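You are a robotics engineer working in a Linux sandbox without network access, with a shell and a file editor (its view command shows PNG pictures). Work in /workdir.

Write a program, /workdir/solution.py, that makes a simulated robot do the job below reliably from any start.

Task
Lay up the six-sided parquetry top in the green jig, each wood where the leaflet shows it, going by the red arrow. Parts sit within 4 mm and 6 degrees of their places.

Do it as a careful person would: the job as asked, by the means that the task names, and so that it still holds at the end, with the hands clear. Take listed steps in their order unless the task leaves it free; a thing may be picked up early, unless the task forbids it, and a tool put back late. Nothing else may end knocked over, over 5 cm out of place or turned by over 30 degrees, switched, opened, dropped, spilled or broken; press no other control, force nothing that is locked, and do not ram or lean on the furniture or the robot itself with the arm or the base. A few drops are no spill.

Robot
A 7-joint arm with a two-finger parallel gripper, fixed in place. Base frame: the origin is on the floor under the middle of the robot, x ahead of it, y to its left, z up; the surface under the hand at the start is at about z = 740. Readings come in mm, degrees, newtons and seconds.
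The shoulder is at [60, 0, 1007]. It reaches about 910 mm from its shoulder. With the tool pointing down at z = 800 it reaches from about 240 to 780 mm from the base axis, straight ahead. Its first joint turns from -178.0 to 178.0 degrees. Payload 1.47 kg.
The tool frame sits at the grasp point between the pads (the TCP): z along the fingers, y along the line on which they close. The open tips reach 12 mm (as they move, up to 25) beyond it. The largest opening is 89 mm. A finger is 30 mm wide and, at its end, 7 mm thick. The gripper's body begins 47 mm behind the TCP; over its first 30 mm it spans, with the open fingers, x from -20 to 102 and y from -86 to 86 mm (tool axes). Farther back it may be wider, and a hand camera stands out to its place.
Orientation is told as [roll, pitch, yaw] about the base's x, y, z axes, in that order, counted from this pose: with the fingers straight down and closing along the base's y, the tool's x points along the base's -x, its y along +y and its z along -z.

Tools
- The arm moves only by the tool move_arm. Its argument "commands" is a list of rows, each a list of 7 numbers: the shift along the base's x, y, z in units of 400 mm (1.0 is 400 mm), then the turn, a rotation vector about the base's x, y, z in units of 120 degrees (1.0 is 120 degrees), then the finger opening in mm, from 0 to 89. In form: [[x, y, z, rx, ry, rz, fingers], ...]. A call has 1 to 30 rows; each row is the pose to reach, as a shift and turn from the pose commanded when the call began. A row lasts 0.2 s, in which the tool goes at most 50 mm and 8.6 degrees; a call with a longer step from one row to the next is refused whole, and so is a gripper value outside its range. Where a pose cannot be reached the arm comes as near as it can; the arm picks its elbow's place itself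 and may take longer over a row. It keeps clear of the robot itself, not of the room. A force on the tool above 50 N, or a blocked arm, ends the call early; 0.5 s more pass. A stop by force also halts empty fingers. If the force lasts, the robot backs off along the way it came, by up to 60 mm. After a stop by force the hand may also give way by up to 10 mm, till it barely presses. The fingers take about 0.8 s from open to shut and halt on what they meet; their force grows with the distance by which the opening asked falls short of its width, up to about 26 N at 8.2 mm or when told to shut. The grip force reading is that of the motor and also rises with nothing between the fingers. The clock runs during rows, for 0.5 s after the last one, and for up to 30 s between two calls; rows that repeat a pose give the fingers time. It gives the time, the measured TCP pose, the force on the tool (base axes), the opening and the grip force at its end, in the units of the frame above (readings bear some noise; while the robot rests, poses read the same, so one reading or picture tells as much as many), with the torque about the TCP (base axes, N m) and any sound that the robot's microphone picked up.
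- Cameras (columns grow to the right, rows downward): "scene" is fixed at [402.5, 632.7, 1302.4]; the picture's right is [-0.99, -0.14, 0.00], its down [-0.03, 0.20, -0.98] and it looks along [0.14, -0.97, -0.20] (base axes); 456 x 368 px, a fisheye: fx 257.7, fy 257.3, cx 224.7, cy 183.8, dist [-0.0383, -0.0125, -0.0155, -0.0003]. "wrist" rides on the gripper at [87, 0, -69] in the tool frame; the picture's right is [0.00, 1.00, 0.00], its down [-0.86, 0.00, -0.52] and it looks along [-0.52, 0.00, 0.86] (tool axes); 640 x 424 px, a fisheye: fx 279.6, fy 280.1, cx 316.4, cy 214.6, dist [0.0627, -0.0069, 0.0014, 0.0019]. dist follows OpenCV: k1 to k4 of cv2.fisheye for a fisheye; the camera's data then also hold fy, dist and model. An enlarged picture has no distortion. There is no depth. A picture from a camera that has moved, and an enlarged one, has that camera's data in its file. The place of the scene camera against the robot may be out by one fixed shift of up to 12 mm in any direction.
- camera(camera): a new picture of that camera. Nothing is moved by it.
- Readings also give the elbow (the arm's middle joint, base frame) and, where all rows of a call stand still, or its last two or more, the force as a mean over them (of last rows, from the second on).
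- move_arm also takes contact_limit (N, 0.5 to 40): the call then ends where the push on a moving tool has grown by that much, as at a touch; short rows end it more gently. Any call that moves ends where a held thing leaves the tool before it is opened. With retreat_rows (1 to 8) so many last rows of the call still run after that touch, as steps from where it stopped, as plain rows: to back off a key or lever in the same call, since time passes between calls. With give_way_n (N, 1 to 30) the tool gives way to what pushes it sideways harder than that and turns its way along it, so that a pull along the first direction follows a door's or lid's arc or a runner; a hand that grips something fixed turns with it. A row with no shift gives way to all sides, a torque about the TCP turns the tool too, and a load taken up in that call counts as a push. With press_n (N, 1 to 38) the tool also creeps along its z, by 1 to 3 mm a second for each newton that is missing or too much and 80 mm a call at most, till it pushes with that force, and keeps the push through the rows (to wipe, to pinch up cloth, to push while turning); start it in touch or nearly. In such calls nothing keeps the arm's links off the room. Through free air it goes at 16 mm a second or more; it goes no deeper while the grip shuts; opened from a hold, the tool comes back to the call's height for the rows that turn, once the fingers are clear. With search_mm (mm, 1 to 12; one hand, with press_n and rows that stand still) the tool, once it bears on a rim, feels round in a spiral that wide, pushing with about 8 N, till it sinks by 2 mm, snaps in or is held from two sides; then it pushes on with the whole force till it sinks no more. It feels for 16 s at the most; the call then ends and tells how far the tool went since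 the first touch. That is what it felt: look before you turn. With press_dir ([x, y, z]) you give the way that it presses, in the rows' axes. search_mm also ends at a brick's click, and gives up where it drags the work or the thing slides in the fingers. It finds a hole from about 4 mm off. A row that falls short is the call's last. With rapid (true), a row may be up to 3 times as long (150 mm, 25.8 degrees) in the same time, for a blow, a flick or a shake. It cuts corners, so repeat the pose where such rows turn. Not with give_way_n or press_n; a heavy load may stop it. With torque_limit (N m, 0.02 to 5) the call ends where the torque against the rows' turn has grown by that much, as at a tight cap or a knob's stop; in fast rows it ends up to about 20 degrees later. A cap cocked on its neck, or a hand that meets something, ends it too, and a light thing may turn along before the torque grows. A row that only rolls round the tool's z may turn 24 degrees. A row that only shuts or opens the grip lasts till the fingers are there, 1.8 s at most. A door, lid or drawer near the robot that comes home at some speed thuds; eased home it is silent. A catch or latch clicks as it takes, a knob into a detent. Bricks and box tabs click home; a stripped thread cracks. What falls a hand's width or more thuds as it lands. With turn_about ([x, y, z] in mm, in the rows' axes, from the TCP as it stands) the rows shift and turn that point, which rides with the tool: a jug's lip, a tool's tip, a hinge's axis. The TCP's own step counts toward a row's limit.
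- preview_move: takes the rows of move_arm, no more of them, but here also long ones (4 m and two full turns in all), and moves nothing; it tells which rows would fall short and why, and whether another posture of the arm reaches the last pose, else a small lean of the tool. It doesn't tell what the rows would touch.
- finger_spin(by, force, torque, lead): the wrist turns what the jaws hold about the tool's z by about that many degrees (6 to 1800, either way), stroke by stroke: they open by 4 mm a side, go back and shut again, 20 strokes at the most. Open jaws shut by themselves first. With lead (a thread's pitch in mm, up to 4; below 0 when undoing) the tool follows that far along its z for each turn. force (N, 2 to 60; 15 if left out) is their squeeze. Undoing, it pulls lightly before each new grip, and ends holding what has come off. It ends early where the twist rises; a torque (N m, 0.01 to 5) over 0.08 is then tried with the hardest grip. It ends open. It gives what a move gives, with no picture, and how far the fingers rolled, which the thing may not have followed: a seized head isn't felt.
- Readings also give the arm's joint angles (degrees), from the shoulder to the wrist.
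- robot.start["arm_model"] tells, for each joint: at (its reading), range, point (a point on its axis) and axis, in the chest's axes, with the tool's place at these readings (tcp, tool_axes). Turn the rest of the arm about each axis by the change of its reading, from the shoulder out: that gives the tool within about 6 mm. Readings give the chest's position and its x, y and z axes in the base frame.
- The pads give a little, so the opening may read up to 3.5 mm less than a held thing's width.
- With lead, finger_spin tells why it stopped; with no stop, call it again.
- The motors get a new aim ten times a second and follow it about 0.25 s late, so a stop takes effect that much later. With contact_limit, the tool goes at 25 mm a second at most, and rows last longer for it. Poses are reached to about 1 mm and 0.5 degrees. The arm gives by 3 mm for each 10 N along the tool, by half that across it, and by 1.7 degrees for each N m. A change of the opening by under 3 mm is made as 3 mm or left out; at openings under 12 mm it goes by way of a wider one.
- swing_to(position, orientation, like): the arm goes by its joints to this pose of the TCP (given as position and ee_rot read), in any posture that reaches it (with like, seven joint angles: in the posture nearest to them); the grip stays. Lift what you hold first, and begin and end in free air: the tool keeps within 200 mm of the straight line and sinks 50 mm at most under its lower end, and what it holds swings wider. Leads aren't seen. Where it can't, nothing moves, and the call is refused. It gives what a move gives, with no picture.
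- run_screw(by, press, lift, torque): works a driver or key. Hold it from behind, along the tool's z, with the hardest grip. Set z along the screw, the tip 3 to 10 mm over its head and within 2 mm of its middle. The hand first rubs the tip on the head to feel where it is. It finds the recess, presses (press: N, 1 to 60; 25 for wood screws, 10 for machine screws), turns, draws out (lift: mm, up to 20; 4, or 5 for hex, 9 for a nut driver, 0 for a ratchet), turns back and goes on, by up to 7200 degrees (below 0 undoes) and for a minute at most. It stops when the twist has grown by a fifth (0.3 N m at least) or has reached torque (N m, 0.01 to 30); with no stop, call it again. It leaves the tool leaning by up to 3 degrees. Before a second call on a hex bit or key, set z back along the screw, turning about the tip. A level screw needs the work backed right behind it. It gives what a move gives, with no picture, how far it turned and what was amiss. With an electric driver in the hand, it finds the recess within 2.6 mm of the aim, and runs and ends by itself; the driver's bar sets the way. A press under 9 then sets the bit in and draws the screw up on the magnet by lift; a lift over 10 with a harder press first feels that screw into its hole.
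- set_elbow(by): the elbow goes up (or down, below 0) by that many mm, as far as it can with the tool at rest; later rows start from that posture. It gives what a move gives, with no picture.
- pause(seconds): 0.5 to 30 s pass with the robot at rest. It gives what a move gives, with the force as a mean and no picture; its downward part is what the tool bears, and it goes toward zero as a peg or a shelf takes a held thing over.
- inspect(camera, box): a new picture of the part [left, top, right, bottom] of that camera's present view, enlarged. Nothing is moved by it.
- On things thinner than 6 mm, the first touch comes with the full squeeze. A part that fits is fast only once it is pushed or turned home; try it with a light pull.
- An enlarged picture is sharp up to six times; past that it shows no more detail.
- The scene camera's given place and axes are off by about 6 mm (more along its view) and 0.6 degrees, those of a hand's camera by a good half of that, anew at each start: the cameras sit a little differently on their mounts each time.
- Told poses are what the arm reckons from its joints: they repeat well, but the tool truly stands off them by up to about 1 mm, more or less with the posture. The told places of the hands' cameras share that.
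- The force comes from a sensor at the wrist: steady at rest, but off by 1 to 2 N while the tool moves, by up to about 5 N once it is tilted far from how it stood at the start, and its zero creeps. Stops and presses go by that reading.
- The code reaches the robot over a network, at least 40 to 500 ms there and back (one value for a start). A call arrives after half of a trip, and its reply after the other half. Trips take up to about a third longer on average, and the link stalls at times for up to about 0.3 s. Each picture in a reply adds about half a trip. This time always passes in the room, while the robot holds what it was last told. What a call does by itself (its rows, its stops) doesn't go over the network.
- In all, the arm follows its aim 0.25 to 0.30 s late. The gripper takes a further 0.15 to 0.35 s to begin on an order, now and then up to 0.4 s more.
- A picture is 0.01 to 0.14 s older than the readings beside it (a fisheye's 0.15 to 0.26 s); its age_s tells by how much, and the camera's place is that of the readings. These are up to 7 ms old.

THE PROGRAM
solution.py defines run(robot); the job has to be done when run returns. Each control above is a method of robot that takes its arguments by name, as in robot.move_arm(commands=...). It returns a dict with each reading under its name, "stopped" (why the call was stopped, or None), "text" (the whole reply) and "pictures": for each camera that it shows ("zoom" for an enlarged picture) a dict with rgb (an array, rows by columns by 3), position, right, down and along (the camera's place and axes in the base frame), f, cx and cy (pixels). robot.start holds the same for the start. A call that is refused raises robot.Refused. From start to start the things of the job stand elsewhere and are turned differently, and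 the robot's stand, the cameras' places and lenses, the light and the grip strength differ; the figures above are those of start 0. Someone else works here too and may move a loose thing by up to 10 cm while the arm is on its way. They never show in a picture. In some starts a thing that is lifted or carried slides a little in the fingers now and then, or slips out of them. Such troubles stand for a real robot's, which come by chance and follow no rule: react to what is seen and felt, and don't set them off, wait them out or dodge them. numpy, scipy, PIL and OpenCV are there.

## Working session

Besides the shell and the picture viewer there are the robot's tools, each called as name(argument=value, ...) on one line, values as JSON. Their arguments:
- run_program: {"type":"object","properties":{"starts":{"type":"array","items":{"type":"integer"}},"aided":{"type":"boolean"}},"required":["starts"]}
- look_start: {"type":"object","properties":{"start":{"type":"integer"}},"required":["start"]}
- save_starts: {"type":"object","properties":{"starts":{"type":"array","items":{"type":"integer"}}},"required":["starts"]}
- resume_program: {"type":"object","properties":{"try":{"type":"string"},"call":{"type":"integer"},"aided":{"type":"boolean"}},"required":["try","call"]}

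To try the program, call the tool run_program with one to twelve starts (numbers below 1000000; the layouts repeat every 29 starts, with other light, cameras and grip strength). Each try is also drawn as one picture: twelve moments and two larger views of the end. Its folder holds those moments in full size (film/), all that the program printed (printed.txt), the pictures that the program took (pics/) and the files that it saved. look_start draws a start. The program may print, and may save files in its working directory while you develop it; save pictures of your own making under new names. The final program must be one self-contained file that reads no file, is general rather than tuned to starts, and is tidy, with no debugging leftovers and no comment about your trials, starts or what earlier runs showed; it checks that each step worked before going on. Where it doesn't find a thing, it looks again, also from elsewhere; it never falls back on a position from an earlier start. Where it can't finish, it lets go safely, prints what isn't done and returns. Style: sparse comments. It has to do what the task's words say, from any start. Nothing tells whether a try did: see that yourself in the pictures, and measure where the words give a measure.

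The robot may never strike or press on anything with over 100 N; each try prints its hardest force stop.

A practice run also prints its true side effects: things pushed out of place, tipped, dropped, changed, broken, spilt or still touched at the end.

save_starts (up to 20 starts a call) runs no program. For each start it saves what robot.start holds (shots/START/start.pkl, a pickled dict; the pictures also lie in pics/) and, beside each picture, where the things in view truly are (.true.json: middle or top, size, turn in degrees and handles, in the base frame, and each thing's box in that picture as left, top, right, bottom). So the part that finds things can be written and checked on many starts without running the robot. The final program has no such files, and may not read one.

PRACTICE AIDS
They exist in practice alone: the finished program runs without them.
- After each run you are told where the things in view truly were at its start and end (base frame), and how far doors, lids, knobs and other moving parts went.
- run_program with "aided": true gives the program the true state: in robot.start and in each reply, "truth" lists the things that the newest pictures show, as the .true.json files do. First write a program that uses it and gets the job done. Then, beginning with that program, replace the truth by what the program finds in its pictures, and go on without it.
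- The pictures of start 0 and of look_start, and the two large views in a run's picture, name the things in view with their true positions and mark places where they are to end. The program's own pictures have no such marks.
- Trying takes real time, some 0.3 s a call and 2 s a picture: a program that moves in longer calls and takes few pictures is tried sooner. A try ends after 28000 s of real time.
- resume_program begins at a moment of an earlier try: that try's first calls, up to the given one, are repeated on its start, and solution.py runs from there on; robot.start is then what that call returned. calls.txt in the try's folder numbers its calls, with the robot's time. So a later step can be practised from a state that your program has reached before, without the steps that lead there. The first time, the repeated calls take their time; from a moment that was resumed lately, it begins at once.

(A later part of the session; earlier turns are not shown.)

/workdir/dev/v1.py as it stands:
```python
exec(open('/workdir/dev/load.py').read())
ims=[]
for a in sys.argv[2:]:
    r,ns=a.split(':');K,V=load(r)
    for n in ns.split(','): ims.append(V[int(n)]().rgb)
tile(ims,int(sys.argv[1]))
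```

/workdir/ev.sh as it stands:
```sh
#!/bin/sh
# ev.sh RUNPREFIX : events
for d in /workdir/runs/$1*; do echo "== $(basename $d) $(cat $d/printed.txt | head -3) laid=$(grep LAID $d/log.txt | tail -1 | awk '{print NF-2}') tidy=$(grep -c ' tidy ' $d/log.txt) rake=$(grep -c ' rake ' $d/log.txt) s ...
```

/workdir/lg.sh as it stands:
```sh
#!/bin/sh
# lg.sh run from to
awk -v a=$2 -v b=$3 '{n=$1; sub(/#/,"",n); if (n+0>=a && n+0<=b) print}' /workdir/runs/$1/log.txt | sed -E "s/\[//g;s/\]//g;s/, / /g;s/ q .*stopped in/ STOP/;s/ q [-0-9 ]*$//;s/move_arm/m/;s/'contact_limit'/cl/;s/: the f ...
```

run_program(starts=[74,75,76,79,80,81,82,83,84,85,86], aided=true)

```text
start 74: the program ran to its end; ended at 851 s after 476 calls; force stops 0; side effects: none; picture: runs/014_start74/film.png
truly, at the start (base frame, mm): mitred border strip middle [599.0, 339.0, 750.0], turned -122.0 degrees; mitred border strip middle [703.0, 442.0, 750.0], turned -116.0 degrees; mitred border strip middle [576.0, 536.0, 750.0], turned -42.0 degrees; mitred border strip middle [545.0, -102.0, 750.0], turned -81.0 degrees; mitred border strip middle [657.0, 87.0, 750.0], turned -85.0 degrees; mitred border strip middle [678.0, -362.0, 750.0], turned -36.0 degrees; maple lozenge middle [417.0, 386.0, 750.0], turned 160.0 degrees; maple lozenge middle [333.0, 262.0, 750.0], turned -118.0 degrees; maple lozenge middle [603.0, -257.0, 750.0], turned -162.0 degrees; maple lozenge middle [525.0, 439.0, 750.0], turned -6.0 degrees; cherry lozenge middle [437.0, -147.0, 750.0], turned -147.0 degrees; cherry lozenge middle [282.0, 143.0, 750.0], turned 22.0 degrees; cherry lozenge middle [410.0, -268.0, 750.0], turned 73.0 degrees; cherry lozenge middle [422.0, 499.0, 750.0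], turned -64.0 degrees; walnut lozenge middle [271.0, 395.0, 750.0], turned 42.0 degrees; walnut lozenge middle [328.0, -101.0, 750.0], turned 121.0 degrees
truly, at the end (base frame, mm): mitred border strip middle [475.0, 190.0, 759.0], turned -180.0 degrees; mitred border strip middle [552.0, 56.0, 759.0], turned 60.0 degrees; mitred border strip middle [476.0, 11.0, 759.0], turned 0.0 degrees; mitred border strip middle [552.0, 145.0, 759.0], turned 120.0 degrees; mitred border strip middle [398.0, 145.0, 759.0], turned -120.0 degrees; mitred border strip middle [398.0, 56.0, 759.0], turned -60.0 degrees; maple lozenge middle [475.0, 62.0, 759.0], turned 90.0 degrees; maple lozenge middle [475.0, 140.0, 759.0], turned -90.0 degrees; maple lozenge middle [407.0, 100.0, 759.0], turned 90.0 degrees; maple lozenge middle [543.0, 100.0, 759.0], turned -90.0 degrees; cherry lozenge middle [441.0, 81.0, 759.0], turned -150.0 degrees; cherry lozenge middle [441.0, 159.0, 759.0], turned 29.0 degrees; cherry lozenge middle [509.0, 121.0, 759.0], turned -151.0 degrees; cherry lozenge middle [509.0, 41.0, 759.0], turned -150.0 degrees; walnut lozenge middle [509.0, 159.0, 759.0], turned -30.0 degrees; walnut lozenge middle [441.0, 119.0, 759.0], turned 150.0 degrees

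start 75: the program ran to its end; ended at 952 s after 586 calls; force stops 0; side effects: none; picture: runs/014_start75/film.png
truly, at the start (base frame, mm): mitred border strip middle [580.0, 283.0, 750.0], turned 94.0 degrees; mitred border strip middle [399.0, 526.0, 750.0], turned 91.0 degrees; mitred border strip middle [707.0, 398.0, 750.0], turned 128.0 degrees; mitred border strip middle [705.0, -285.0, 750.0], turned -150.0 degrees; mitred border strip middle [656.0, -63.0, 750.0], turned 35.0 degrees; mitred border strip middle [546.0, -387.0, 750.0], turned 126.0 degrees; maple lozenge middle [595.0, 575.0, 750.0], turned 13.0 degrees; maple lozenge middle [508.0, 327.0, 750.0], turned -73.0 degrees; maple lozenge middle [418.0, -88.0, 750.0], turned 99.0 degrees; maple lozenge middle [670.0, 213.0, 750.0], turned -109.0 degrees; cherry lozenge middle [397.0, -191.0, 750.0], turned 19.0 degrees; cherry lozenge middle [325.0, -58.0, 750.0], turned 151.0 degrees; cherry lozenge middle [439.0, -357.0, 750.0], turned -44.0 degrees; cherry lozenge middle [347.0, 266.0, 750.0], turned -97.0 degrees; walnut lozenge middle [325.0, 388.0, 750.0], turned 150.0 degrees; walnut lozenge middle [523.0, -52.0, 750.0], turned 149.0 degrees
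truly, at the end (base frame, mm): mitred border strip middle [397.0, 56.0, 759.0], turned 120.0 degrees; mitred border strip middle [552.0, 55.0, 759.0], turned 60.0 degrees; mitred border strip middle [397.0, 145.0, 759.0], turned -120.0 degrees; mitred border strip middle [475.0, 190.0, 759.0], turned -180.0 degrees; mitred border strip middle [475.0, 11.0, 759.0], turned 0.0 degrees; mitred border strip middle [552.0, 145.0, 759.0], turned 120.0 degrees; maple lozenge middle [407.0, 101.0, 759.0], turned -90.0 degrees; maple lozenge middle [475.0, 140.0, 759.0], turned -89.0 degrees; maple lozenge middle [475.0, 61.0, 759.0], turned 90.0 degrees; maple lozenge middle [543.0, 100.0, 759.0], turned -90.0 degrees; cherry lozenge middle [440.0, 81.0, 759.0], turned 30.0 degrees; cherry lozenge middle [509.0, 41.0, 759.0], turned -149.0 degrees; cherry lozenge middle [441.0, 159.0, 759.0], turned 30.0 degrees; cherry lozenge middle [508.0, 120.0, 759.0], turned -150.0 degrees; walnut lozenge middle [509.0, 81.0, 759.0], turned -30.0 degrees; walnut lozenge middle [442.0, 42.0, 759.0], turned 150.0 degrees

start 76: the program ran to its end; ended at 1230 s after 680 calls; force stops 0; side effects: none; picture: runs/014_start76/film.png
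truly, at the start (base frame, mm): mitred border strip middle [627.0, 441.0, 750.0], turned -34.0 degrees; mitred border strip middle [321.0, 621.0, 750.0], turned 28.0 degrees; mitred border strip middle [92.0, 682.0, 750.0], turned 5.0 degrees; mitred border strip middle [800.0, 199.0, 750.0], turned -149.0 degrees; mitred border strip middle [667.0, 305.0, 750.0], turned 153.0 degrees; mitred border strip middle [767.0, 361.0, 750.0], turned -162.0 degrees; maple lozenge middle [178.0, 525.0, 750.0], turned -49.0 degrees; maple lozenge middle [313.0, 792.0, 750.0], turned -104.0 degrees; maple lozenge middle [594.0, 30.0, 750.0], turned 39.0 degrees; maple lozenge middle [170.0, 812.0, 750.0], turned 13.0 degrees; cherry lozenge middle [677.0, 97.0, 750.0], turned -105.0 degrees; cherry lozenge middle [422.0, 165.0, 750.0], turned 130.0 degrees; cherry lozenge middle [501.0, 97.0, 750.0], turned -159.0 degrees; cherry lozenge middle [219.0, 742.0, 750.0], turned -127.0 degrees; walnut lozenge middle [338.0, 232.0, 750.0], turned -15.0 degrees; walnut lozenge middle [628.0, 210.0, 750.0], turned -70.0 degrees
truly, at the end (base frame, mm): mitred border strip middle [320.0, 384.0, 759.0], turned -75.0 degrees; mitred border strip middle [430.0, 493.0, 759.0], turned -15.0 degrees; mitred border strip middle [384.0, 320.0, 759.0], turned -15.0 degrees; mitred border strip middle [493.0, 430.0, 759.0], turned 105.0 degrees; mitred border strip middle [344.0, 470.0, 759.0], turned -135.0 degrees; mitred border strip middle [470.0, 344.0, 759.0], turned 45.0 degrees; maple lozenge middle [379.0, 434.0, 759.0], turned -45.0 degrees; maple lozenge middle [455.0, 454.0, 759.0], turned -45.0 degrees; maple lozenge middle [434.0, 379.0, 759.0], turned -45.0 degrees; maple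 lozenge middle [359.0, 359.0, 759.0], turned -46.0 degrees; cherry lozenge middle [418.0, 444.0, 759.0], turned -105.0 degrees; cherry lozenge middle [473.0, 390.0, 759.0], turned -105.0 degrees; cherry lozenge middle [396.0, 369.0, 759.0], turned -105.0 degrees; cherry lozenge middle [341.0, 424.0, 759.0], turned -105.0 degrees; walnut lozenge middle [424.0, 342.0, 759.0], turned 15.0 degrees; walnut lozenge middle [368.0, 397.0, 759.0], turned -165.0 degrees

start 79: the program ran to its end; ended at 986 s after 616 calls; force stops 0; side effects: none; picture: runs/014_start79/film.png
truly, at the start (base frame, mm): mitred border strip middle [717.0, 168.0, 750.0], turned -67.0 degrees; mitred border strip middle [628.0, 63.0, 750.0], turned -180.0 degrees; mitred border strip middle [554.0, 266.0, 750.0], turned -5.0 degrees; mitred border strip middle [654.0, -141.0, 750.0], turned -63.0 degrees; mitred border strip middle [601.0, -401.0, 750.0], turned -87.0 degrees; mitred border strip middle [714.0, -535.0, 750.0], turned -143.0 degrees; maple lozenge middle [338.0, 78.0, 750.0], turned -128.0 degrees; maple lozenge middle [516.0, 30.0, 750.0], turned 5.0 degrees; maple lozenge middle [415.0, -516.0, 750.0], turned -5.0 degrees; maple lozenge middle [445.0, 174.0, 750.0], turned 79.0 degrees; cherry lozenge middle [545.0, -564.0, 750.0], turned -101.0 degrees; cherry lozenge middle [311.0, -402.0, 750.0], turned 130.0 degrees; cherry lozenge middle [457.0, -423.0, 750.0], turned 103.0 degrees; cherry lozenge middle [425.0, 46.0, 750.0], turned -77.0 degrees; walnut lozenge middle [293.0, -123.0, 750.0], turned -47.0 degrees; walnut lozenge middle [422.0, -323.0, 750.0], turned -87.0 degrees
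truly, at the end (base frame, mm): mitred border strip middle [397.0, -106.0, 759.0], turned -120.0 degrees; mitred border strip middle [476.0, -60.0, 759.0], turned -180.0 degrees; mitred border strip middle [552.0, -105.0, 759.0], turned -60.0 degrees; mitred border strip middle [398.0, -195.0, 759.0], turned -60.0 degrees; mitred border strip middle [475.0, -239.0, 759.0], turned 0.0 degrees; mitred border strip middle [552.0, -195.0, 759.0], turned 60.0 degrees; maple lozenge middle [475.0, -111.0, 759.0], turned -90.0 degrees; maple lozenge middle [544.0, -150.0, 759.0], turned -90.0 degrees; maple lozenge middle [407.0, -150.0, 759.0], turned -90.0 degrees; maple lozenge middle [475.0, -189.0, 759.0], turned -90.0 degrees; cherry lozenge middle [442.0, -170.0, 759.0], turned 30.0 degrees; cherry lozenge middle [509.0, -130.0, 759.0], turned -150.0 degrees; cherry lozenge middle [441.0, -91.0, 759.0], turned -150.0 degrees; cherry lozenge middle [509.0, -209.0, 759.0], turned -150.0 degrees; walnut lozenge middle [509.0, -169.0, 759.0], turned -30.0 degrees; walnut lozenge middle [441.0, -130.0, 759.0], turned -30.0 degrees

start 80: the program ran to its end; ended at 1117 s after 609 calls; force stops 0; side effects: none; picture: runs/014_start80/film.png
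truly, at the start (base frame, mm): mitred border strip middle [713.0, -30.0, 750.0], turned -94.0 degrees; mitred border strip middle [651.0, 386.0, 750.0], turned -85.0 degrees; mitred border strip middle [669.0, 536.0, 750.0], turned -20.0 degrees; mitred border strip middle [609.0, -130.0, 750.0], turned -94.0 degrees; mitred border strip middle [561.0, -299.0, 750.0], turned 119.0 degrees; mitred border strip middle [808.0, -198.0, 750.0], turned 89.0 degrees; maple lozenge middle [462.0, 401.0, 750.0], turned -125.0 degrees; maple lozenge middle [374.0, 259.0, 750.0], turned 133.0 degrees; maple lozenge middle [343.0, -246.0, 750.0], turned -13.0 degrees; maple lozenge middle [572.0, 311.0, 750.0], turned -150.0 degrees; cherry lozenge middle [346.0, 121.0, 750.0], turned -95.0 degrees; cherry lozenge middle [446.0, -204.0, 750.0], turned 91.0 degrees; cherry lozenge middle [402.0, -332.0, 750.0], turned -83.0 degrees; cherry lozenge middle [715.0, 184.0, 750.0], turned 130.0 degrees; walnut lozenge middle [368.0, 377.0, 750.0], turned -101.0 degrees; walnut lozenge middle [711.0, -181.0, 750.0], turned -14.0 degrees
truly, at the end (base frame, mm): mitred border strip middle [447.0, 56.0, 759.0], turned -60.0 degrees; mitred border strip middle [448.0, 146.0, 759.0], turned -120.0 degrees; mitred border strip middle [523.0, 11.0, 759.0], turned 0.0 degrees; mitred border strip middle [525.0, 190.0, 759.0], turned -180.0 degrees; mitred border strip middle [603.0, 144.0, 759.0], turned 120.0 degrees; mitred border strip middle [601.0, 53.0, 759.0], turned 60.0 degrees; maple lozenge middle [593.0, 100.0, 759.0], turned 90.0 degrees; maple lozenge middle [524.0, 140.0, 759.0], turned 90.0 degrees; maple lozenge middle [526.0, 61.0, 759.0], turned -90.0 degrees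; maple lozenge middle [457.0, 100.0, 759.0], turned 91.0 degrees; cherry lozenge middle [559.0, 42.0, 759.0], turned -150.0 degrees; cherry lozenge middle [559.0, 120.0, 759.0], turned -150.0 degrees; cherry lozenge middle [492.0, 80.0, 759.0], turned 29.0 degrees; cherry lozenge middle [491.0, 159.0, 759.0], turned -150.0 degrees; walnut lozenge middle [491.0, 42.0, 759.0], turned 150.0 degrees; walnut lozenge middle [559.0, 159.0, 759.0], turned -30.0 degrees

start 81: the program ran to its end; ended at 964 s after 540 calls; force stops 0; side effects: none; picture: runs/014_start81/film.png
truly, at the start (base frame, mm): mitred border strip middle [431.0, 479.0, 750.0], turned -21.0 degrees; mitred border strip middle [562.0, 490.0, 750.0], turned -93.0 degrees; mitred border strip middle [623.0, 553.0, 750.0], turned 111.0 degrees; mitred border strip middle [550.0, 64.0, 750.0], turned 8.0 degrees; mitred border strip middle [750.0, 3.0, 750.0], turned 53.0 degrees; mitred border strip middle [551.0, -19.0, 750.0], turned 165.0 degrees; maple lozenge middle [351.0, 575.0, 750.0], turned 95.0 degrees; maple lozenge middle [604.0, 374.0, 750.0], turned -29.0 degrees; maple lozenge middle [276.0, -52.0, 750.0], turned -76.0 degrees; maple lozenge middle [371.0, 679.0, 750.0], turned -75.0 degrees; cherry lozenge middle [430.0, -5.0, 750.0], turned 99.0 degrees; cherry lozenge middle [354.0, -160.0, 750.0], turned -89.0 degrees; cherry lozenge middle [241.0, 196.0, 750.0], turned 38.0 degrees; cherry lozenge middle [280.0, 480.0, 750.0], turned 148.0 degrees; walnut lozenge middle [246.0, 341.0, 750.0], turned -73.0 degrees; walnut lozenge middle [413.0, 100.0, 750.0], turned 79.0 degrees
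truly, at the end (base frame, mm): mitred border strip middle [502.0, 345.0, 759.0], turned 120.0 degrees; mitred border strip middle [348.0, 345.0, 759.0], turned -120.0 degrees; mitred border strip middle [348.0, 255.0, 759.0], turned -60.0 degrees; mitred border strip middle [425.0, 211.0, 759.0], turned 0.0 degrees; mitred border strip middle [425.0, 389.0, 759.0], turned -180.0 degrees; mitred border strip middle [502.0, 255.0, 759.0], turned -120.0 degrees; maple lozenge middle [425.0, 340.0, 759.0], turned 90.0 degrees; maple lozenge middle [425.0, 261.0, 759.0], turned 90.0 degrees; maple lozenge middle [357.0, 301.0, 759.0], turned 90.0 degrees; maple lozenge middle [493.0, 300.0, 759.0], turned -91.0 degrees; cherry lozenge middle [458.0, 319.0, 759.0], turned -150.0 degrees; cherry lozenge middle [391.0, 358.0, 759.0], turned 30.0 degrees; cherry lozenge middle [459.0, 241.0, 759.0], turned 30.0 degrees; cherry lozenge middle [390.0, 281.0, 759.0], turned 30.0 degrees; walnut lozenge middle [392.0, 242.0, 759.0], turned 150.0 degrees; walnut lozenge middle [459.0, 358.0, 759.0], turned 150.0 degrees

start 82: the program ran to its end; ended at 826 s after 543 calls; force stops 0; side effects: none; picture: runs/014_start82/film.png
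truly, at the start (base frame, mm): mitred border strip middle [272.0, 654.0, 750.0], turned 67.0 degrees; mitred border strip middle [407.0, 587.0, 750.0], turned -157.0 degrees; mitred border strip middle [203.0, 747.0, 750.0], turned -90.0 degrees; mitred border strip middle [766.0, 336.0, 750.0], turned -47.0 degrees; mitred border strip middle [689.0, 291.0, 750.0], turned 133.0 degrees; mitred border strip middle [780.0, 96.0, 750.0], turned -27.0 degrees; maple lozenge middle [265.0, 441.0, 750.0], turned -138.0 degrees; maple lozenge middle [314.0, 530.0, 750.0], turned -35.0 degrees; maple lozenge middle [642.0, -62.0, 750.0], turned -105.0 degrees; maple lozenge middle [516.0, 540.0, 750.0], turned -63.0 degrees; cherry lozenge middle [673.0, 183.0, 750.0], turned -62.0 degrees; cherry lozenge middle [576.0, 88.0, 750.0], turned -73.0 degrees; cherry lozenge middle [698.0, 7.0, 750.0], turned -41.0 degrees; cherry lozenge middle [193.0, 579.0, 750.0], turned -30.0 degrees; walnut lozenge middle [105.0, 477.0, 750.0], turned -163.0 degrees; walnut lozenge middle [615.0, 451.0, 750.0], turned -74.0 degrees
truly, at the end (base frame, mm): mitred border strip middle [505.0, 308.0, 759.0], turned 45.0 degrees; mitred border strip middle [419.0, 285.0, 759.0], turned 165.0 degrees; mitred border strip middle [379.0, 435.0, 759.0], turned -135.0 degrees; mitred border strip middle [356.0, 348.0, 759.0], turned -75.0 degrees; mitred border strip middle [465.0, 457.0, 759.0], turned 165.0 degrees; mitred border strip middle [528.0, 394.0, 759.0], turned 105.0 degrees; maple lozenge middle [470.0, 344.0, 759.0], turned -45.0 degrees; maple lozenge middle [490.0, 420.0, 759.0], turned -45.0 degrees; maple lozenge middle [414.0, 399.0, 759.0], turned -45.0 degrees; maple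 lozenge middle [393.0, 323.0, 759.0], turned -45.0 degrees; cherry lozenge middle [377.0, 390.0, 759.0], turned -105.0 degrees; cherry lozenge middle [507.0, 354.0, 759.0], turned 75.0 degrees; cherry lozenge middle [432.0, 333.0, 759.0], turned 74.0 degrees; cherry lozenge middle [452.0, 409.0, 759.0], turned 75.0 degrees; walnut lozenge middle [480.0, 382.0, 759.0], turned -165.0 degrees; walnut lozenge middle [404.0, 360.0, 759.0], turned -166.0 degrees

start 83: the program ran to its end; ended at 747 s after 497 calls; force stops 0; side effects: none; picture: runs/014_start83/film.png
truly, at the start (base frame, mm): mitred border strip middle [418.0, 274.0, 750.0], turned 79.0 degrees; mitred border strip middle [701.0, 278.0, 750.0], turned 65.0 degrees; mitred border strip middle [329.0, 339.0, 750.0], turned 126.0 degrees; mitred border strip middle [644.0, -240.0, 750.0], turned -61.0 degrees; mitred border strip middle [647.0, -130.0, 750.0], turned -31.0 degrees; mitred border strip middle [549.0, -430.0, 750.0], turned -88.0 degrees; maple lozenge middle [726.0, 434.0, 750.0], turned -96.0 degrees; maple lozenge middle [639.0, -16.0, 750.0], turned -112.0 degrees; maple lozenge middle [348.0, -216.0, 750.0], turned 99.0 degrees; maple lozenge middle [370.0, 451.0, 750.0], turned 5.0 degrees; cherry lozenge middle [522.0, -279.0, 750.0], turned 158.0 degrees; cherry lozenge middle [275.0, -34.0, 750.0], turned 109.0 degrees; cherry lozenge middle [422.0, -312.0, 750.0], turned -85.0 degrees; cherry lozenge middle [667.0, 129.0, 750.0], turned 67.0 degrees; walnut lozenge middle [290.0, 228.0, 750.0], turned 40.0 degrees; walnut lozenge middle [309.0, -321.0, 750.0], turned 112.0 degrees
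truly, at the end (base frame, mm): mitred border strip middle [397.0, 6.0, 759.0], turned -60.0 degrees; mitred border strip middle [398.0, 95.0, 759.0], turned -120.0 degrees; mitred border strip middle [552.0, 95.0, 759.0], turned -60.0 degrees; mitred border strip middle [552.0, 6.0, 759.0], turned 60.0 degrees; mitred border strip middle [475.0, -39.0, 759.0], turned 0.0 degrees; mitred border strip middle [475.0, 140.0, 759.0], turned -180.0 degrees; maple lozenge middle [407.0, 50.0, 759.0], turned -90.0 degrees; maple lozenge middle [543.0, 50.0, 759.0], turned -90.0 degrees; maple lozenge middle [475.0, 90.0, 759.0], turned 90.0 degrees; maple lozenge middle [476.0, 12.0, 759.0], turned -89.0 degrees; cherry lozenge middle [509.0, 70.0, 759.0], turned -150.0 degrees; cherry lozenge middle [441.0, 109.0, 759.0], turned -150.0 degrees; cherry lozenge middle [441.0, 31.0, 759.0], turned 30.0 degrees; cherry lozenge middle [509.0, -9.0, 759.0], turned 31.0 degrees; walnut lozenge middle [442.0, 70.0, 759.0], turned -31.0 degrees; walnut lozenge middle [509.0, 109.0, 759.0], turned 150.0 degrees

start 84: the program ran to its end; ended at 1161 s after 643 calls; force stops 0; side effects: none; picture: runs/014_start84/film.png
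truly, at the start (base frame, mm): mitred border strip middle [338.0, 567.0, 750.0], turned 98.0 degrees; mitred border strip middle [395.0, 615.0, 750.0], turned -43.0 degrees; mitred border strip middle [340.0, 771.0, 750.0], turned -41.0 degrees; mitred border strip middle [582.0, 247.0, 750.0], turned -37.0 degrees; mitred border strip middle [715.0, 322.0, 750.0], turned 178.0 degrees; mitred border strip middle [755.0, 78.0, 750.0], turned 85.0 degrees; maple lozenge middle [467.0, 633.0, 750.0], turned -27.0 degrees; maple lozenge middle [594.0, 475.0, 750.0], turned -13.0 degrees; maple lozenge middle [638.0, -36.0, 750.0], turned -140.0 degrees; maple lozenge middle [279.0, 689.0, 750.0], turned -16.0 degrees; cherry lozenge middle [569.0, 175.0, 750.0], turned -46.0 degrees; cherry lozenge middle [475.0, 153.0, 750.0], turned -147.0 degrees; cherry lozenge middle [551.0, 77.0, 750.0], turned -180.0 degrees; cherry lozenge middle [72.0, 599.0, 750.0], turned -144.0 degrees; walnut lozenge middle [218.0, 437.0, 750.0], turned -154.0 degrees; walnut lozenge middle [870.0, 303.0, 750.0], turned -104.0 degrees
truly, at the end (base frame, mm): mitred border strip middle [505.0, 308.0, 759.0], turned 45.0 degrees; mitred border strip middle [465.0, 458.0, 759.0], turned 165.0 degrees; mitred border strip middle [356.0, 348.0, 759.0], turned -75.0 degrees; mitred border strip middle [419.0, 285.0, 759.0], turned -15.0 degrees; mitred border strip middle [379.0, 435.0, 759.0], turned -135.0 degrees; mitred border strip middle [528.0, 394.0, 759.0], turned 105.0 degrees; maple lozenge middle [490.0, 420.0, 759.0], turned -45.0 degrees; maple lozenge middle [470.0, 344.0, 759.0], turned -45.0 degrees; maple lozenge middle [395.0, 323.0, 759.0], turned -45.0 degrees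; maple lozenge middle [415.0, 399.0, 759.0], turned -44.0 degrees; cherry lozenge middle [432.0, 334.0, 759.0], turned 75.0 degrees; cherry lozenge middle [507.0, 354.0, 759.0], turned -105.0 degrees; cherry lozenge middle [452.0, 409.0, 759.0], turned -105.0 degrees; cherry lozenge middle [377.0, 389.0, 759.0], turned -105.0 degrees; walnut lozenge middle [479.0, 381.0, 759.0], turned -165.0 degrees; walnut lozenge middle [404.0, 361.0, 759.0], turned -165.0 degrees

start 85: the program ran to its end; ended at 890 s after 500 calls; force stops 0; side effects: none; picture: runs/014_start85/film.png
truly, at the start (base frame, mm): mitred border strip middle [607.0, 245.0, 750.0], turned 5.0 degrees; mitred border strip middle [678.0, 367.0, 750.0], turned 28.0 degrees; mitred border strip middle [538.0, 505.0, 750.0], turned 179.0 degrees; mitred border strip middle [520.0, -156.0, 750.0], turned -86.0 degrees; mitred border strip middle [614.0, -6.0, 750.0], turned -134.0 degrees; mitred border strip middle [618.0, -156.0, 750.0], turned 53.0 degrees; maple lozenge middle [360.0, 382.0, 750.0], turned -73.0 degrees; maple lozenge middle [596.0, 133.0, 750.0], turned 90.0 degrees; maple lozenge middle [266.0, -142.0, 750.0], turned 89.0 degrees; maple lozenge middle [500.0, 407.0, 750.0], turned 120.0 degrees; cherry lozenge middle [369.0, -205.0, 750.0], turned -150.0 degrees; cherry lozenge middle [251.0, -4.0, 750.0], turned -108.0 degrees; cherry lozenge middle [604.0, -267.0, 750.0], turned -73.0 degrees; cherry lozenge middle [380.0, 503.0, 750.0], turned -178.0 degrees; walnut lozenge middle [360.0, 250.0, 750.0], turned 40.0 degrees; walnut lozenge middle [463.0, -109.0, 750.0], turned -93.0 degrees
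truly, at the end (base frame, mm): mitred border strip middle [425.0, 11.0, 759.0], turned 0.0 degrees; mitred border strip middle [502.0, 55.0, 759.0], turned 60.0 degrees; mitred border strip middle [348.0, 145.0, 759.0], turned -120.0 degrees; mitred border strip middle [502.0, 145.0, 759.0], turned 120.0 degrees; mitred border strip middle [425.0, 189.0, 759.0], turned -180.0 degrees; mitred border strip middle [348.0, 56.0, 759.0], turned -60.0 degrees; maple lozenge middle [425.0, 61.0, 759.0], turned -90.0 degrees; maple lozenge middle [357.0, 101.0, 759.0], turned 90.0 degrees; maple lozenge middle [425.0, 139.0, 759.0], turned 90.0 degrees; maple lozenge middle [493.0, 100.0, 759.0], turned 90.0 degrees; cherry lozenge middle [458.0, 41.0, 759.0], turned -150.0 degrees; cherry lozenge middle [391.0, 159.0, 759.0], turned -150.0 degrees; cherry lozenge middle [459.0, 120.0, 759.0], turned 30.0 degrees; cherry lozenge middle [391.0, 80.0, 759.0], turned -150.0 degrees; walnut lozenge middle [459.0, 80.0, 759.0], turned -30.0 degrees; walnut lozenge middle [392.0, 120.0, 759.0], turned -30.0 degrees

start 86: the program ran to its end; ended at 1078 s after 550 calls; force stops 0; side effects: none; picture: runs/014_start86/film.png
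truly, at the start (base frame, mm): mitred border strip middle [60.0, 737.0, 750.0], turned -72.0 degrees; mitred border strip middle [416.0, 596.0, 750.0], turned -47.0 degrees; mitred border strip middle [3.0, 569.0, 750.0], turned -103.0 degrees; mitred border strip middle [513.0, 496.0, 750.0], turned -44.0 degrees; mitred border strip middle [613.0, 352.0, 750.0], turned -58.0 degrees; mitred border strip middle [736.0, 270.0, 750.0], turned -66.0 degrees; maple lozenge middle [257.0, 689.0, 750.0], turned -132.0 degrees; maple lozenge middle [242.0, 554.0, 750.0], turned 137.0 degrees; maple lozenge middle [231.0, 230.0, 750.0], turned 141.0 degrees; maple lozenge middle [170.0, 623.0, 750.0], turned -180.0 degrees; cherry lozenge middle [664.0, 114.0, 750.0], turned -15.0 degrees; cherry lozenge middle [478.0, 45.0, 750.0], turned -115.0 degrees; cherry lozenge middle [447.0, 180.0, 750.0], turned -145.0 degrees; cherry lozenge middle [201.0, 447.0, 750.0], turned -139.0 degrees; walnut lozenge middle [116.0, 371.0, 750.0], turned 177.0 degrees; walnut lozenge middle [535.0, 278.0, 750.0], turned 109.0 degrees
truly, at the end (base frame, mm): mitred border strip middle [457.0, 395.0, 759.0], turned 105.0 degrees; mitred border strip middle [348.0, 285.0, 759.0], turned -15.0 degrees; mitred border strip middle [285.0, 348.0, 759.0], turned -75.0 degrees; mitred border strip middle [308.0, 435.0, 759.0], turned -135.0 degrees; mitred border strip middle [394.0, 458.0, 759.0], turned 165.0 degrees; mitred border strip middle [435.0, 308.0, 759.0], turned 45.0 degrees; maple lozenge middle [420.0, 419.0, 759.0], turned 135.0 degrees; maple lozenge middle [399.0, 344.0, 759.0], turned 134.0 degrees; maple lozenge middle [343.0, 399.0, 759.0], turned 135.0 degrees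; maple lozenge middle [323.0, 324.0, 759.0], turned 135.0 degrees; cherry lozenge middle [361.0, 334.0, 759.0], turned 74.0 degrees; cherry lozenge middle [436.0, 354.0, 759.0], turned -104.0 degrees; cherry lozenge middle [305.0, 388.0, 759.0], turned -105.0 degrees; cherry lozenge middle [382.0, 409.0, 759.0], turned -105.0 degrees; walnut lozenge middle [354.0, 437.0, 759.0], turned 15.0 degrees; walnut lozenge middle [409.0, 382.0, 759.0], turned -165.0 degrees
```

```bash
cd /workdir; ./ev.sh 014 125 12 | grep -v "left the tool" | sed -E 's/yaw [-0-9.]+ //;s/\.[0-9]+([],])/\1/g;s/[][(),]//g'
```

```text
== 014_start74  laid=18 tidy=2 rake=1 shift=2 #476 END real 694.82 cpu 64.31
#40 TROUBLE x3 the arm was stopped on its way
#51 STRAY strip 0.82 515 -169 749 tilt 2.9 true 515 -171 750 -162 0
#405 TROUBLE a part slipped out of the fingers
#412 STRAY walnut 0.8 404 261 748 tilt 1.03 true 405 261 750 62 0
== 014_start75  laid=18 tidy=4 rake=1 shift=7 #586 END real 831.15 cpu 94.26
#53 STRAY strip 0.84 491 -223 750 tilt 89.28 true 492 -223 751 114 90
#72 STRAY strip 0.8 487 -240 751 tilt 87.38 true 487 -240 751 -89 90
#91 STRAY strip 0.87 480 -259 751 tilt 88.16 true 481 -259 751 91 90
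#98 TROUBLE the arm was stopped on its way
#113 STRAY strip 0.8 489 -258 751 tilt 89.31 true 490 -258 751 -87 90
#122 TROUBLE the arm was stopped on its way
#137 STRAY strip 0.82 489 -237 750 tilt 88.14 true 490 -236 751 93 90
#158 TROUBLE a part slipped out of the fingers
#165 STRAY strip 0.82 477 -268 750 tilt 0.96 true 478 -268 750 107 180
== 014_start76  laid=18 tidy=18 rake=0 shift=8 #680 END real 893.62 cpu 67.08
#53 STRAY strip 0.79 83 512 750 tilt 88.05 true 84 512 751 28 90
== 014_start79  laid=18 tidy=10 rake=2 shift=4 #616 END real 852.1 cpu 99.58
#27 UNWIND
#58 STRAY strip 0.5 552 260 752 tilt 86.26 true 552 261 751 75 90
#74 STRAY strip 0.41 379 -193 763 tilt 20.7 true 654 -141 750 -63 0
#92 STRAY strip 0.71 552 261 750 tilt 89.6 true 552 261 751 75 90
#200 TROUBLE the grip missed
#207 STRAY strip 0.81 799 167 750 tilt 0.73 true 799 166 750 -74 0
== 014_start80  laid=18 tidy=18 rake=2 shift=2 #609 END real 861.49 cpu 75.95
#54 STRAY strip 0.77 584 -128 750 tilt 89.01 true 584 -128 751 -154 90
== 014_start81  laid=18 tidy=3 rake=1 shift=7 #540 END real 768.4 cpu 70.27
#53 STRAY strip 0.87 564 -47 750 tilt 87.95 true 564 -48 751 -156 90
#72 STRAY strip 0.88 555 -35 750 tilt 89.46 true 556 -35 751 44 90
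== 014_start82  laid=18 tidy=7 rake=1 shift=4 #543 END real 710.02 cpu 70.17
#53 STRAY strip 0.77 472 123 749 tilt 89.4 true 473 124 751 -117 90
#148 TROUBLE the fingers met something on the way down
#155 STRAY strip 0.85 416 126 750 tilt 1.71 true 416 127 750 -27 0
== 014_start83  laid=18 tidy=5 rake=0 shift=4 #497 END real 641.7 cpu 57.49
#53 STRAY strip 0.71 555 312 749 tilt 89.32 true 555 313 751 -35 90
== 014_start84  laid=18 tidy=4 rake=1 shift=8 #643 END real 1027.2 cpu 148.86
#53 STRAY strip 0.78 656 150 750 tilt 88.73 true 657 151 751 -18 90
#58 TROUBLE the grip missed
#65 STRAY strip 0.81 694 187 750 tilt 86.17 true 695 187 751 -17 90
#73 STRAY strip 0.48 750 81 765 tilt 2.99 true 755 78 750 85 0
#73 STRAY maple 0.35 675 182 777 tilt 81.78 true 638 -36 750 -140 0
#89 STRAY strip 0.37 517 307 772 tilt 58.24 true 715 322 750 178 0
#89 STRAY maple 0.54 355 430 774 tilt 81.59 true 467 633 750 -27 0
#107 STRAY strip 0.31 390 181 792 tilt 53.14 true 695 187 751 -17 90
#107 STRAY maple 0.35 311 168 759 tilt 89.58 true 638 -36 750 -140 0
#113 STRAY strip 0.31 359 218 799 tilt 75.63 true 695 187 751 -17 90
#113 STRAY maple 0.37 162 313 765 tilt 82.55 true 279 689 750 -16 0
#130 GONE {'strip': 1}
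== 014_start85  laid=18 tidy=6 rake=0 shift=2 #500 END real 741.59 cpu 67.34
#40 TROUBLE x3 the arm was stopped on its way
#51 STRAY strip 0.75 494 -204 748 tilt 1.52 true 494 -206 750 -142 0
#382 TROUBLE a part slipped out of the fingers
#389 STRAY walnut 0.82 366 -68 750 tilt 1.14 true 463 -109 750 -93 0
== 014_start86  laid=18 tidy=2 rake=1 shift=4 #550 END real 878.08 cpu 97.49
#49 GONE {'strip': 1}
#57 STRAY strip 0.62 14 573 750 tilt 86.98 true 16 574 751 -43 90
#73 STRAY strip 0.35 293 444 762 tilt 15.7 true 416 596 750 -47 0
#91 STRAY strip 0.81 14 574 750 tilt 89.07 true 16 574 751 -43 90
#116 TROUBLE the grip missed
#123 STRAY strip 0.81 362 658 749 tilt 2.18 true 365 658 750 -48 0
```

```bash
cd /workdir && ./lg.sh 014_start75 57 64 130; ./lg.sh 014_start75 96 101 130; grep -E "^ +(98|122) " runs/014_start75/log.txt | grep -o " q .*";  grep -hE "^ +(40) " runs/014_start{74,85}/log.txt | cut -c1-220; ./lg.sh 014_start84 65 73 130;  python3 dev/v1.py 3 014_start84:67,69,73 014_start79:54,56,58 && python3 -c "
import cv2;im=cv2.imread('/tmp/a.png');cv2.imwrite('/tmp/a.png',cv2.resize(im,None,fx=.6,fy=.6,interpolation=cv2.INTER_AREA))"
```

```text
57 m 2  102.6 492.1 -223.0 778.3 0.0 0.0 113.5 F -0.2 0.5 -0.1 T -0.06 0.01 0.0 w 20.1 27.2
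58 m 3  103.9 491.7 -222.8 825.3 0.1 0.0 113.5 F 0.0 0.2 -0.6 T -0.01 0.03 -0.01 w 20.1 27.2
59 m 24  109.4 457.1 -241.6 817.8 54.9 -0.3 -86.2 F 0.1 -0.6 -0.1 T 0.09 0.1 0.07 w 20.1 26.6
60 m 2  110.6 458.4 -241.1 796.7 55.2 0.1 -86.7 F -0.3 0.0 -0.4 T 0.04 0.03 0.01 w 20.1 26.9
61 m 7 {cl: 3} 111.8 458.2 -240.0 789.2 55.0 0.5 -86.8 F -0.1 -0.4 -0.1 T 0.07 0.08 0.06 w 20.1 26.6
62 m 2  113.3 458.3 -239.7 789.2 55.0 0.5 -87.3 F -0.1 0.2 0.2 T 0.02 0.08 -0.01 w 24.0 0.0
63 m 4  114.9 439.4 -239.1 793.9 55.0 0.5 -87.8 F 0.0 -0.4 0.2 T 0.08 0.07 0.06 w 24.0 0.1
64 m 3  116.2 438.3 -240.8 853.7 54.9 0.5 -87.0 F -0.3 -0.6 -0.1 T 0.09 0.02 0.08 w 24.0 0.1
96 m 3  179.1 480.3 -267.5 825.4 0.1 -0.2 90.7 F 0.1 0.4 -0.6 T -0.06 0.03 -0.01 w 20.1 27.6
97 m 8  181.4 502.2 -247.4 817.0 53.2 0.1 91.0 F 0.2 0.4 -2.0 T -0.08 0.22 0.08 w 20.1 27.0
98 m 2  182.4 503.1 -245.8 807.0 53.4 0.3 91.5 F 0.4 0.7 -1.4 T -0.1 0.17 0.11 w 20.1 27.0
#98 TROUBLE the arm was stopped on its way
99 m 1  183.3 502.8 -245.7 826.7 53.5 0.3 91.5 F 0.5 0.7 -1.5 T -0.1 0.2 0.1 w 20.1 26.6
100 m 26  189.2 456.3 -252.6 817.8 54.9 -0.2 -88.8 F 0.1 -0.3 -0.3 T 0.07 0.09 0.05 w 20.1 26.6
101 m 2  190.3 456.6 -252.6 795.8 55.2 0.5 -88.8 F -0.1 -0.3 -0.1 T 0.07 0.08 0.04 w 20.1 26.4
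 q [-175, -92, 89, 43, 52, 127, 36] 
 q [-175, -92, 91, 44, 49, 125, 34] 
    40 move_arm 16  84.7 [524.9, -200.4, 818.7] [44.9, -0.1, 17.5] F [0.3, -0.1, 0.3] T [-0.05, 0.02, 0.04] w 21.6 21.0 q [-175, -87, 88, 73, 92, 138, 96] 
    40 move_arm 14  82.8 [510.2, -229.0, 819.5] [-38.9, -0.1, -142.1] F [-0.1, 0.9, 0.4] T [-0.19, -0.05, 0.05] w 21.7 23.5 q [-176, -82, 94, 67, 73, 128, -102] 
65 inspect 172 9 497 298 
#65 STRAY strip 0.81 694.81 187.13 750.03 yaw -16.44 tilt 86.17 true (695.0 187.0 751.0 -17.0 90)
66 m 4  131.0 623.9 145.2 909.9 -0.1 20.0 -165.3 F -0.1 -0.1 0.1 T 0.02 -0.03 0.01 w 88.5 0.1
67 camera  
68 m 4  133.7 617.5 189.5 931.1 0.1 2.8 -165.5 F -0.2 0.0 0.0 T 0.01 -0.03 0.01 w 88.5 0.1
69 inspect 191 9 521 281 
70 m 5  136.0 610.1 65.3 916.4 -0.1 13.5 -165.4 F -0.1 0.0 0.4 T 0.0 0.0 0.0 w 88.5 0.0
71 inspect 111 9 411 293 
72 m 4  138.0 535.0 155.5 901.9 0.0 28.8 -165.5 F 0.0 -0.3 0.5 T 0.03 0.01 0.03 w 88.5 0.1
73 inspect 184 9 507 299 
#73 STRAY strip 0.48 750.07 81.5 765.39 yaw 83.37 tilt 2.99 true (755.0 78.0 750.0 85.0 0)
#73 STRAY maple 0.35 675.95 182.46 777.01 yaw 158.88 tilt 81.78 true (638.0 -36.0 750.0 -140.0 0)
```

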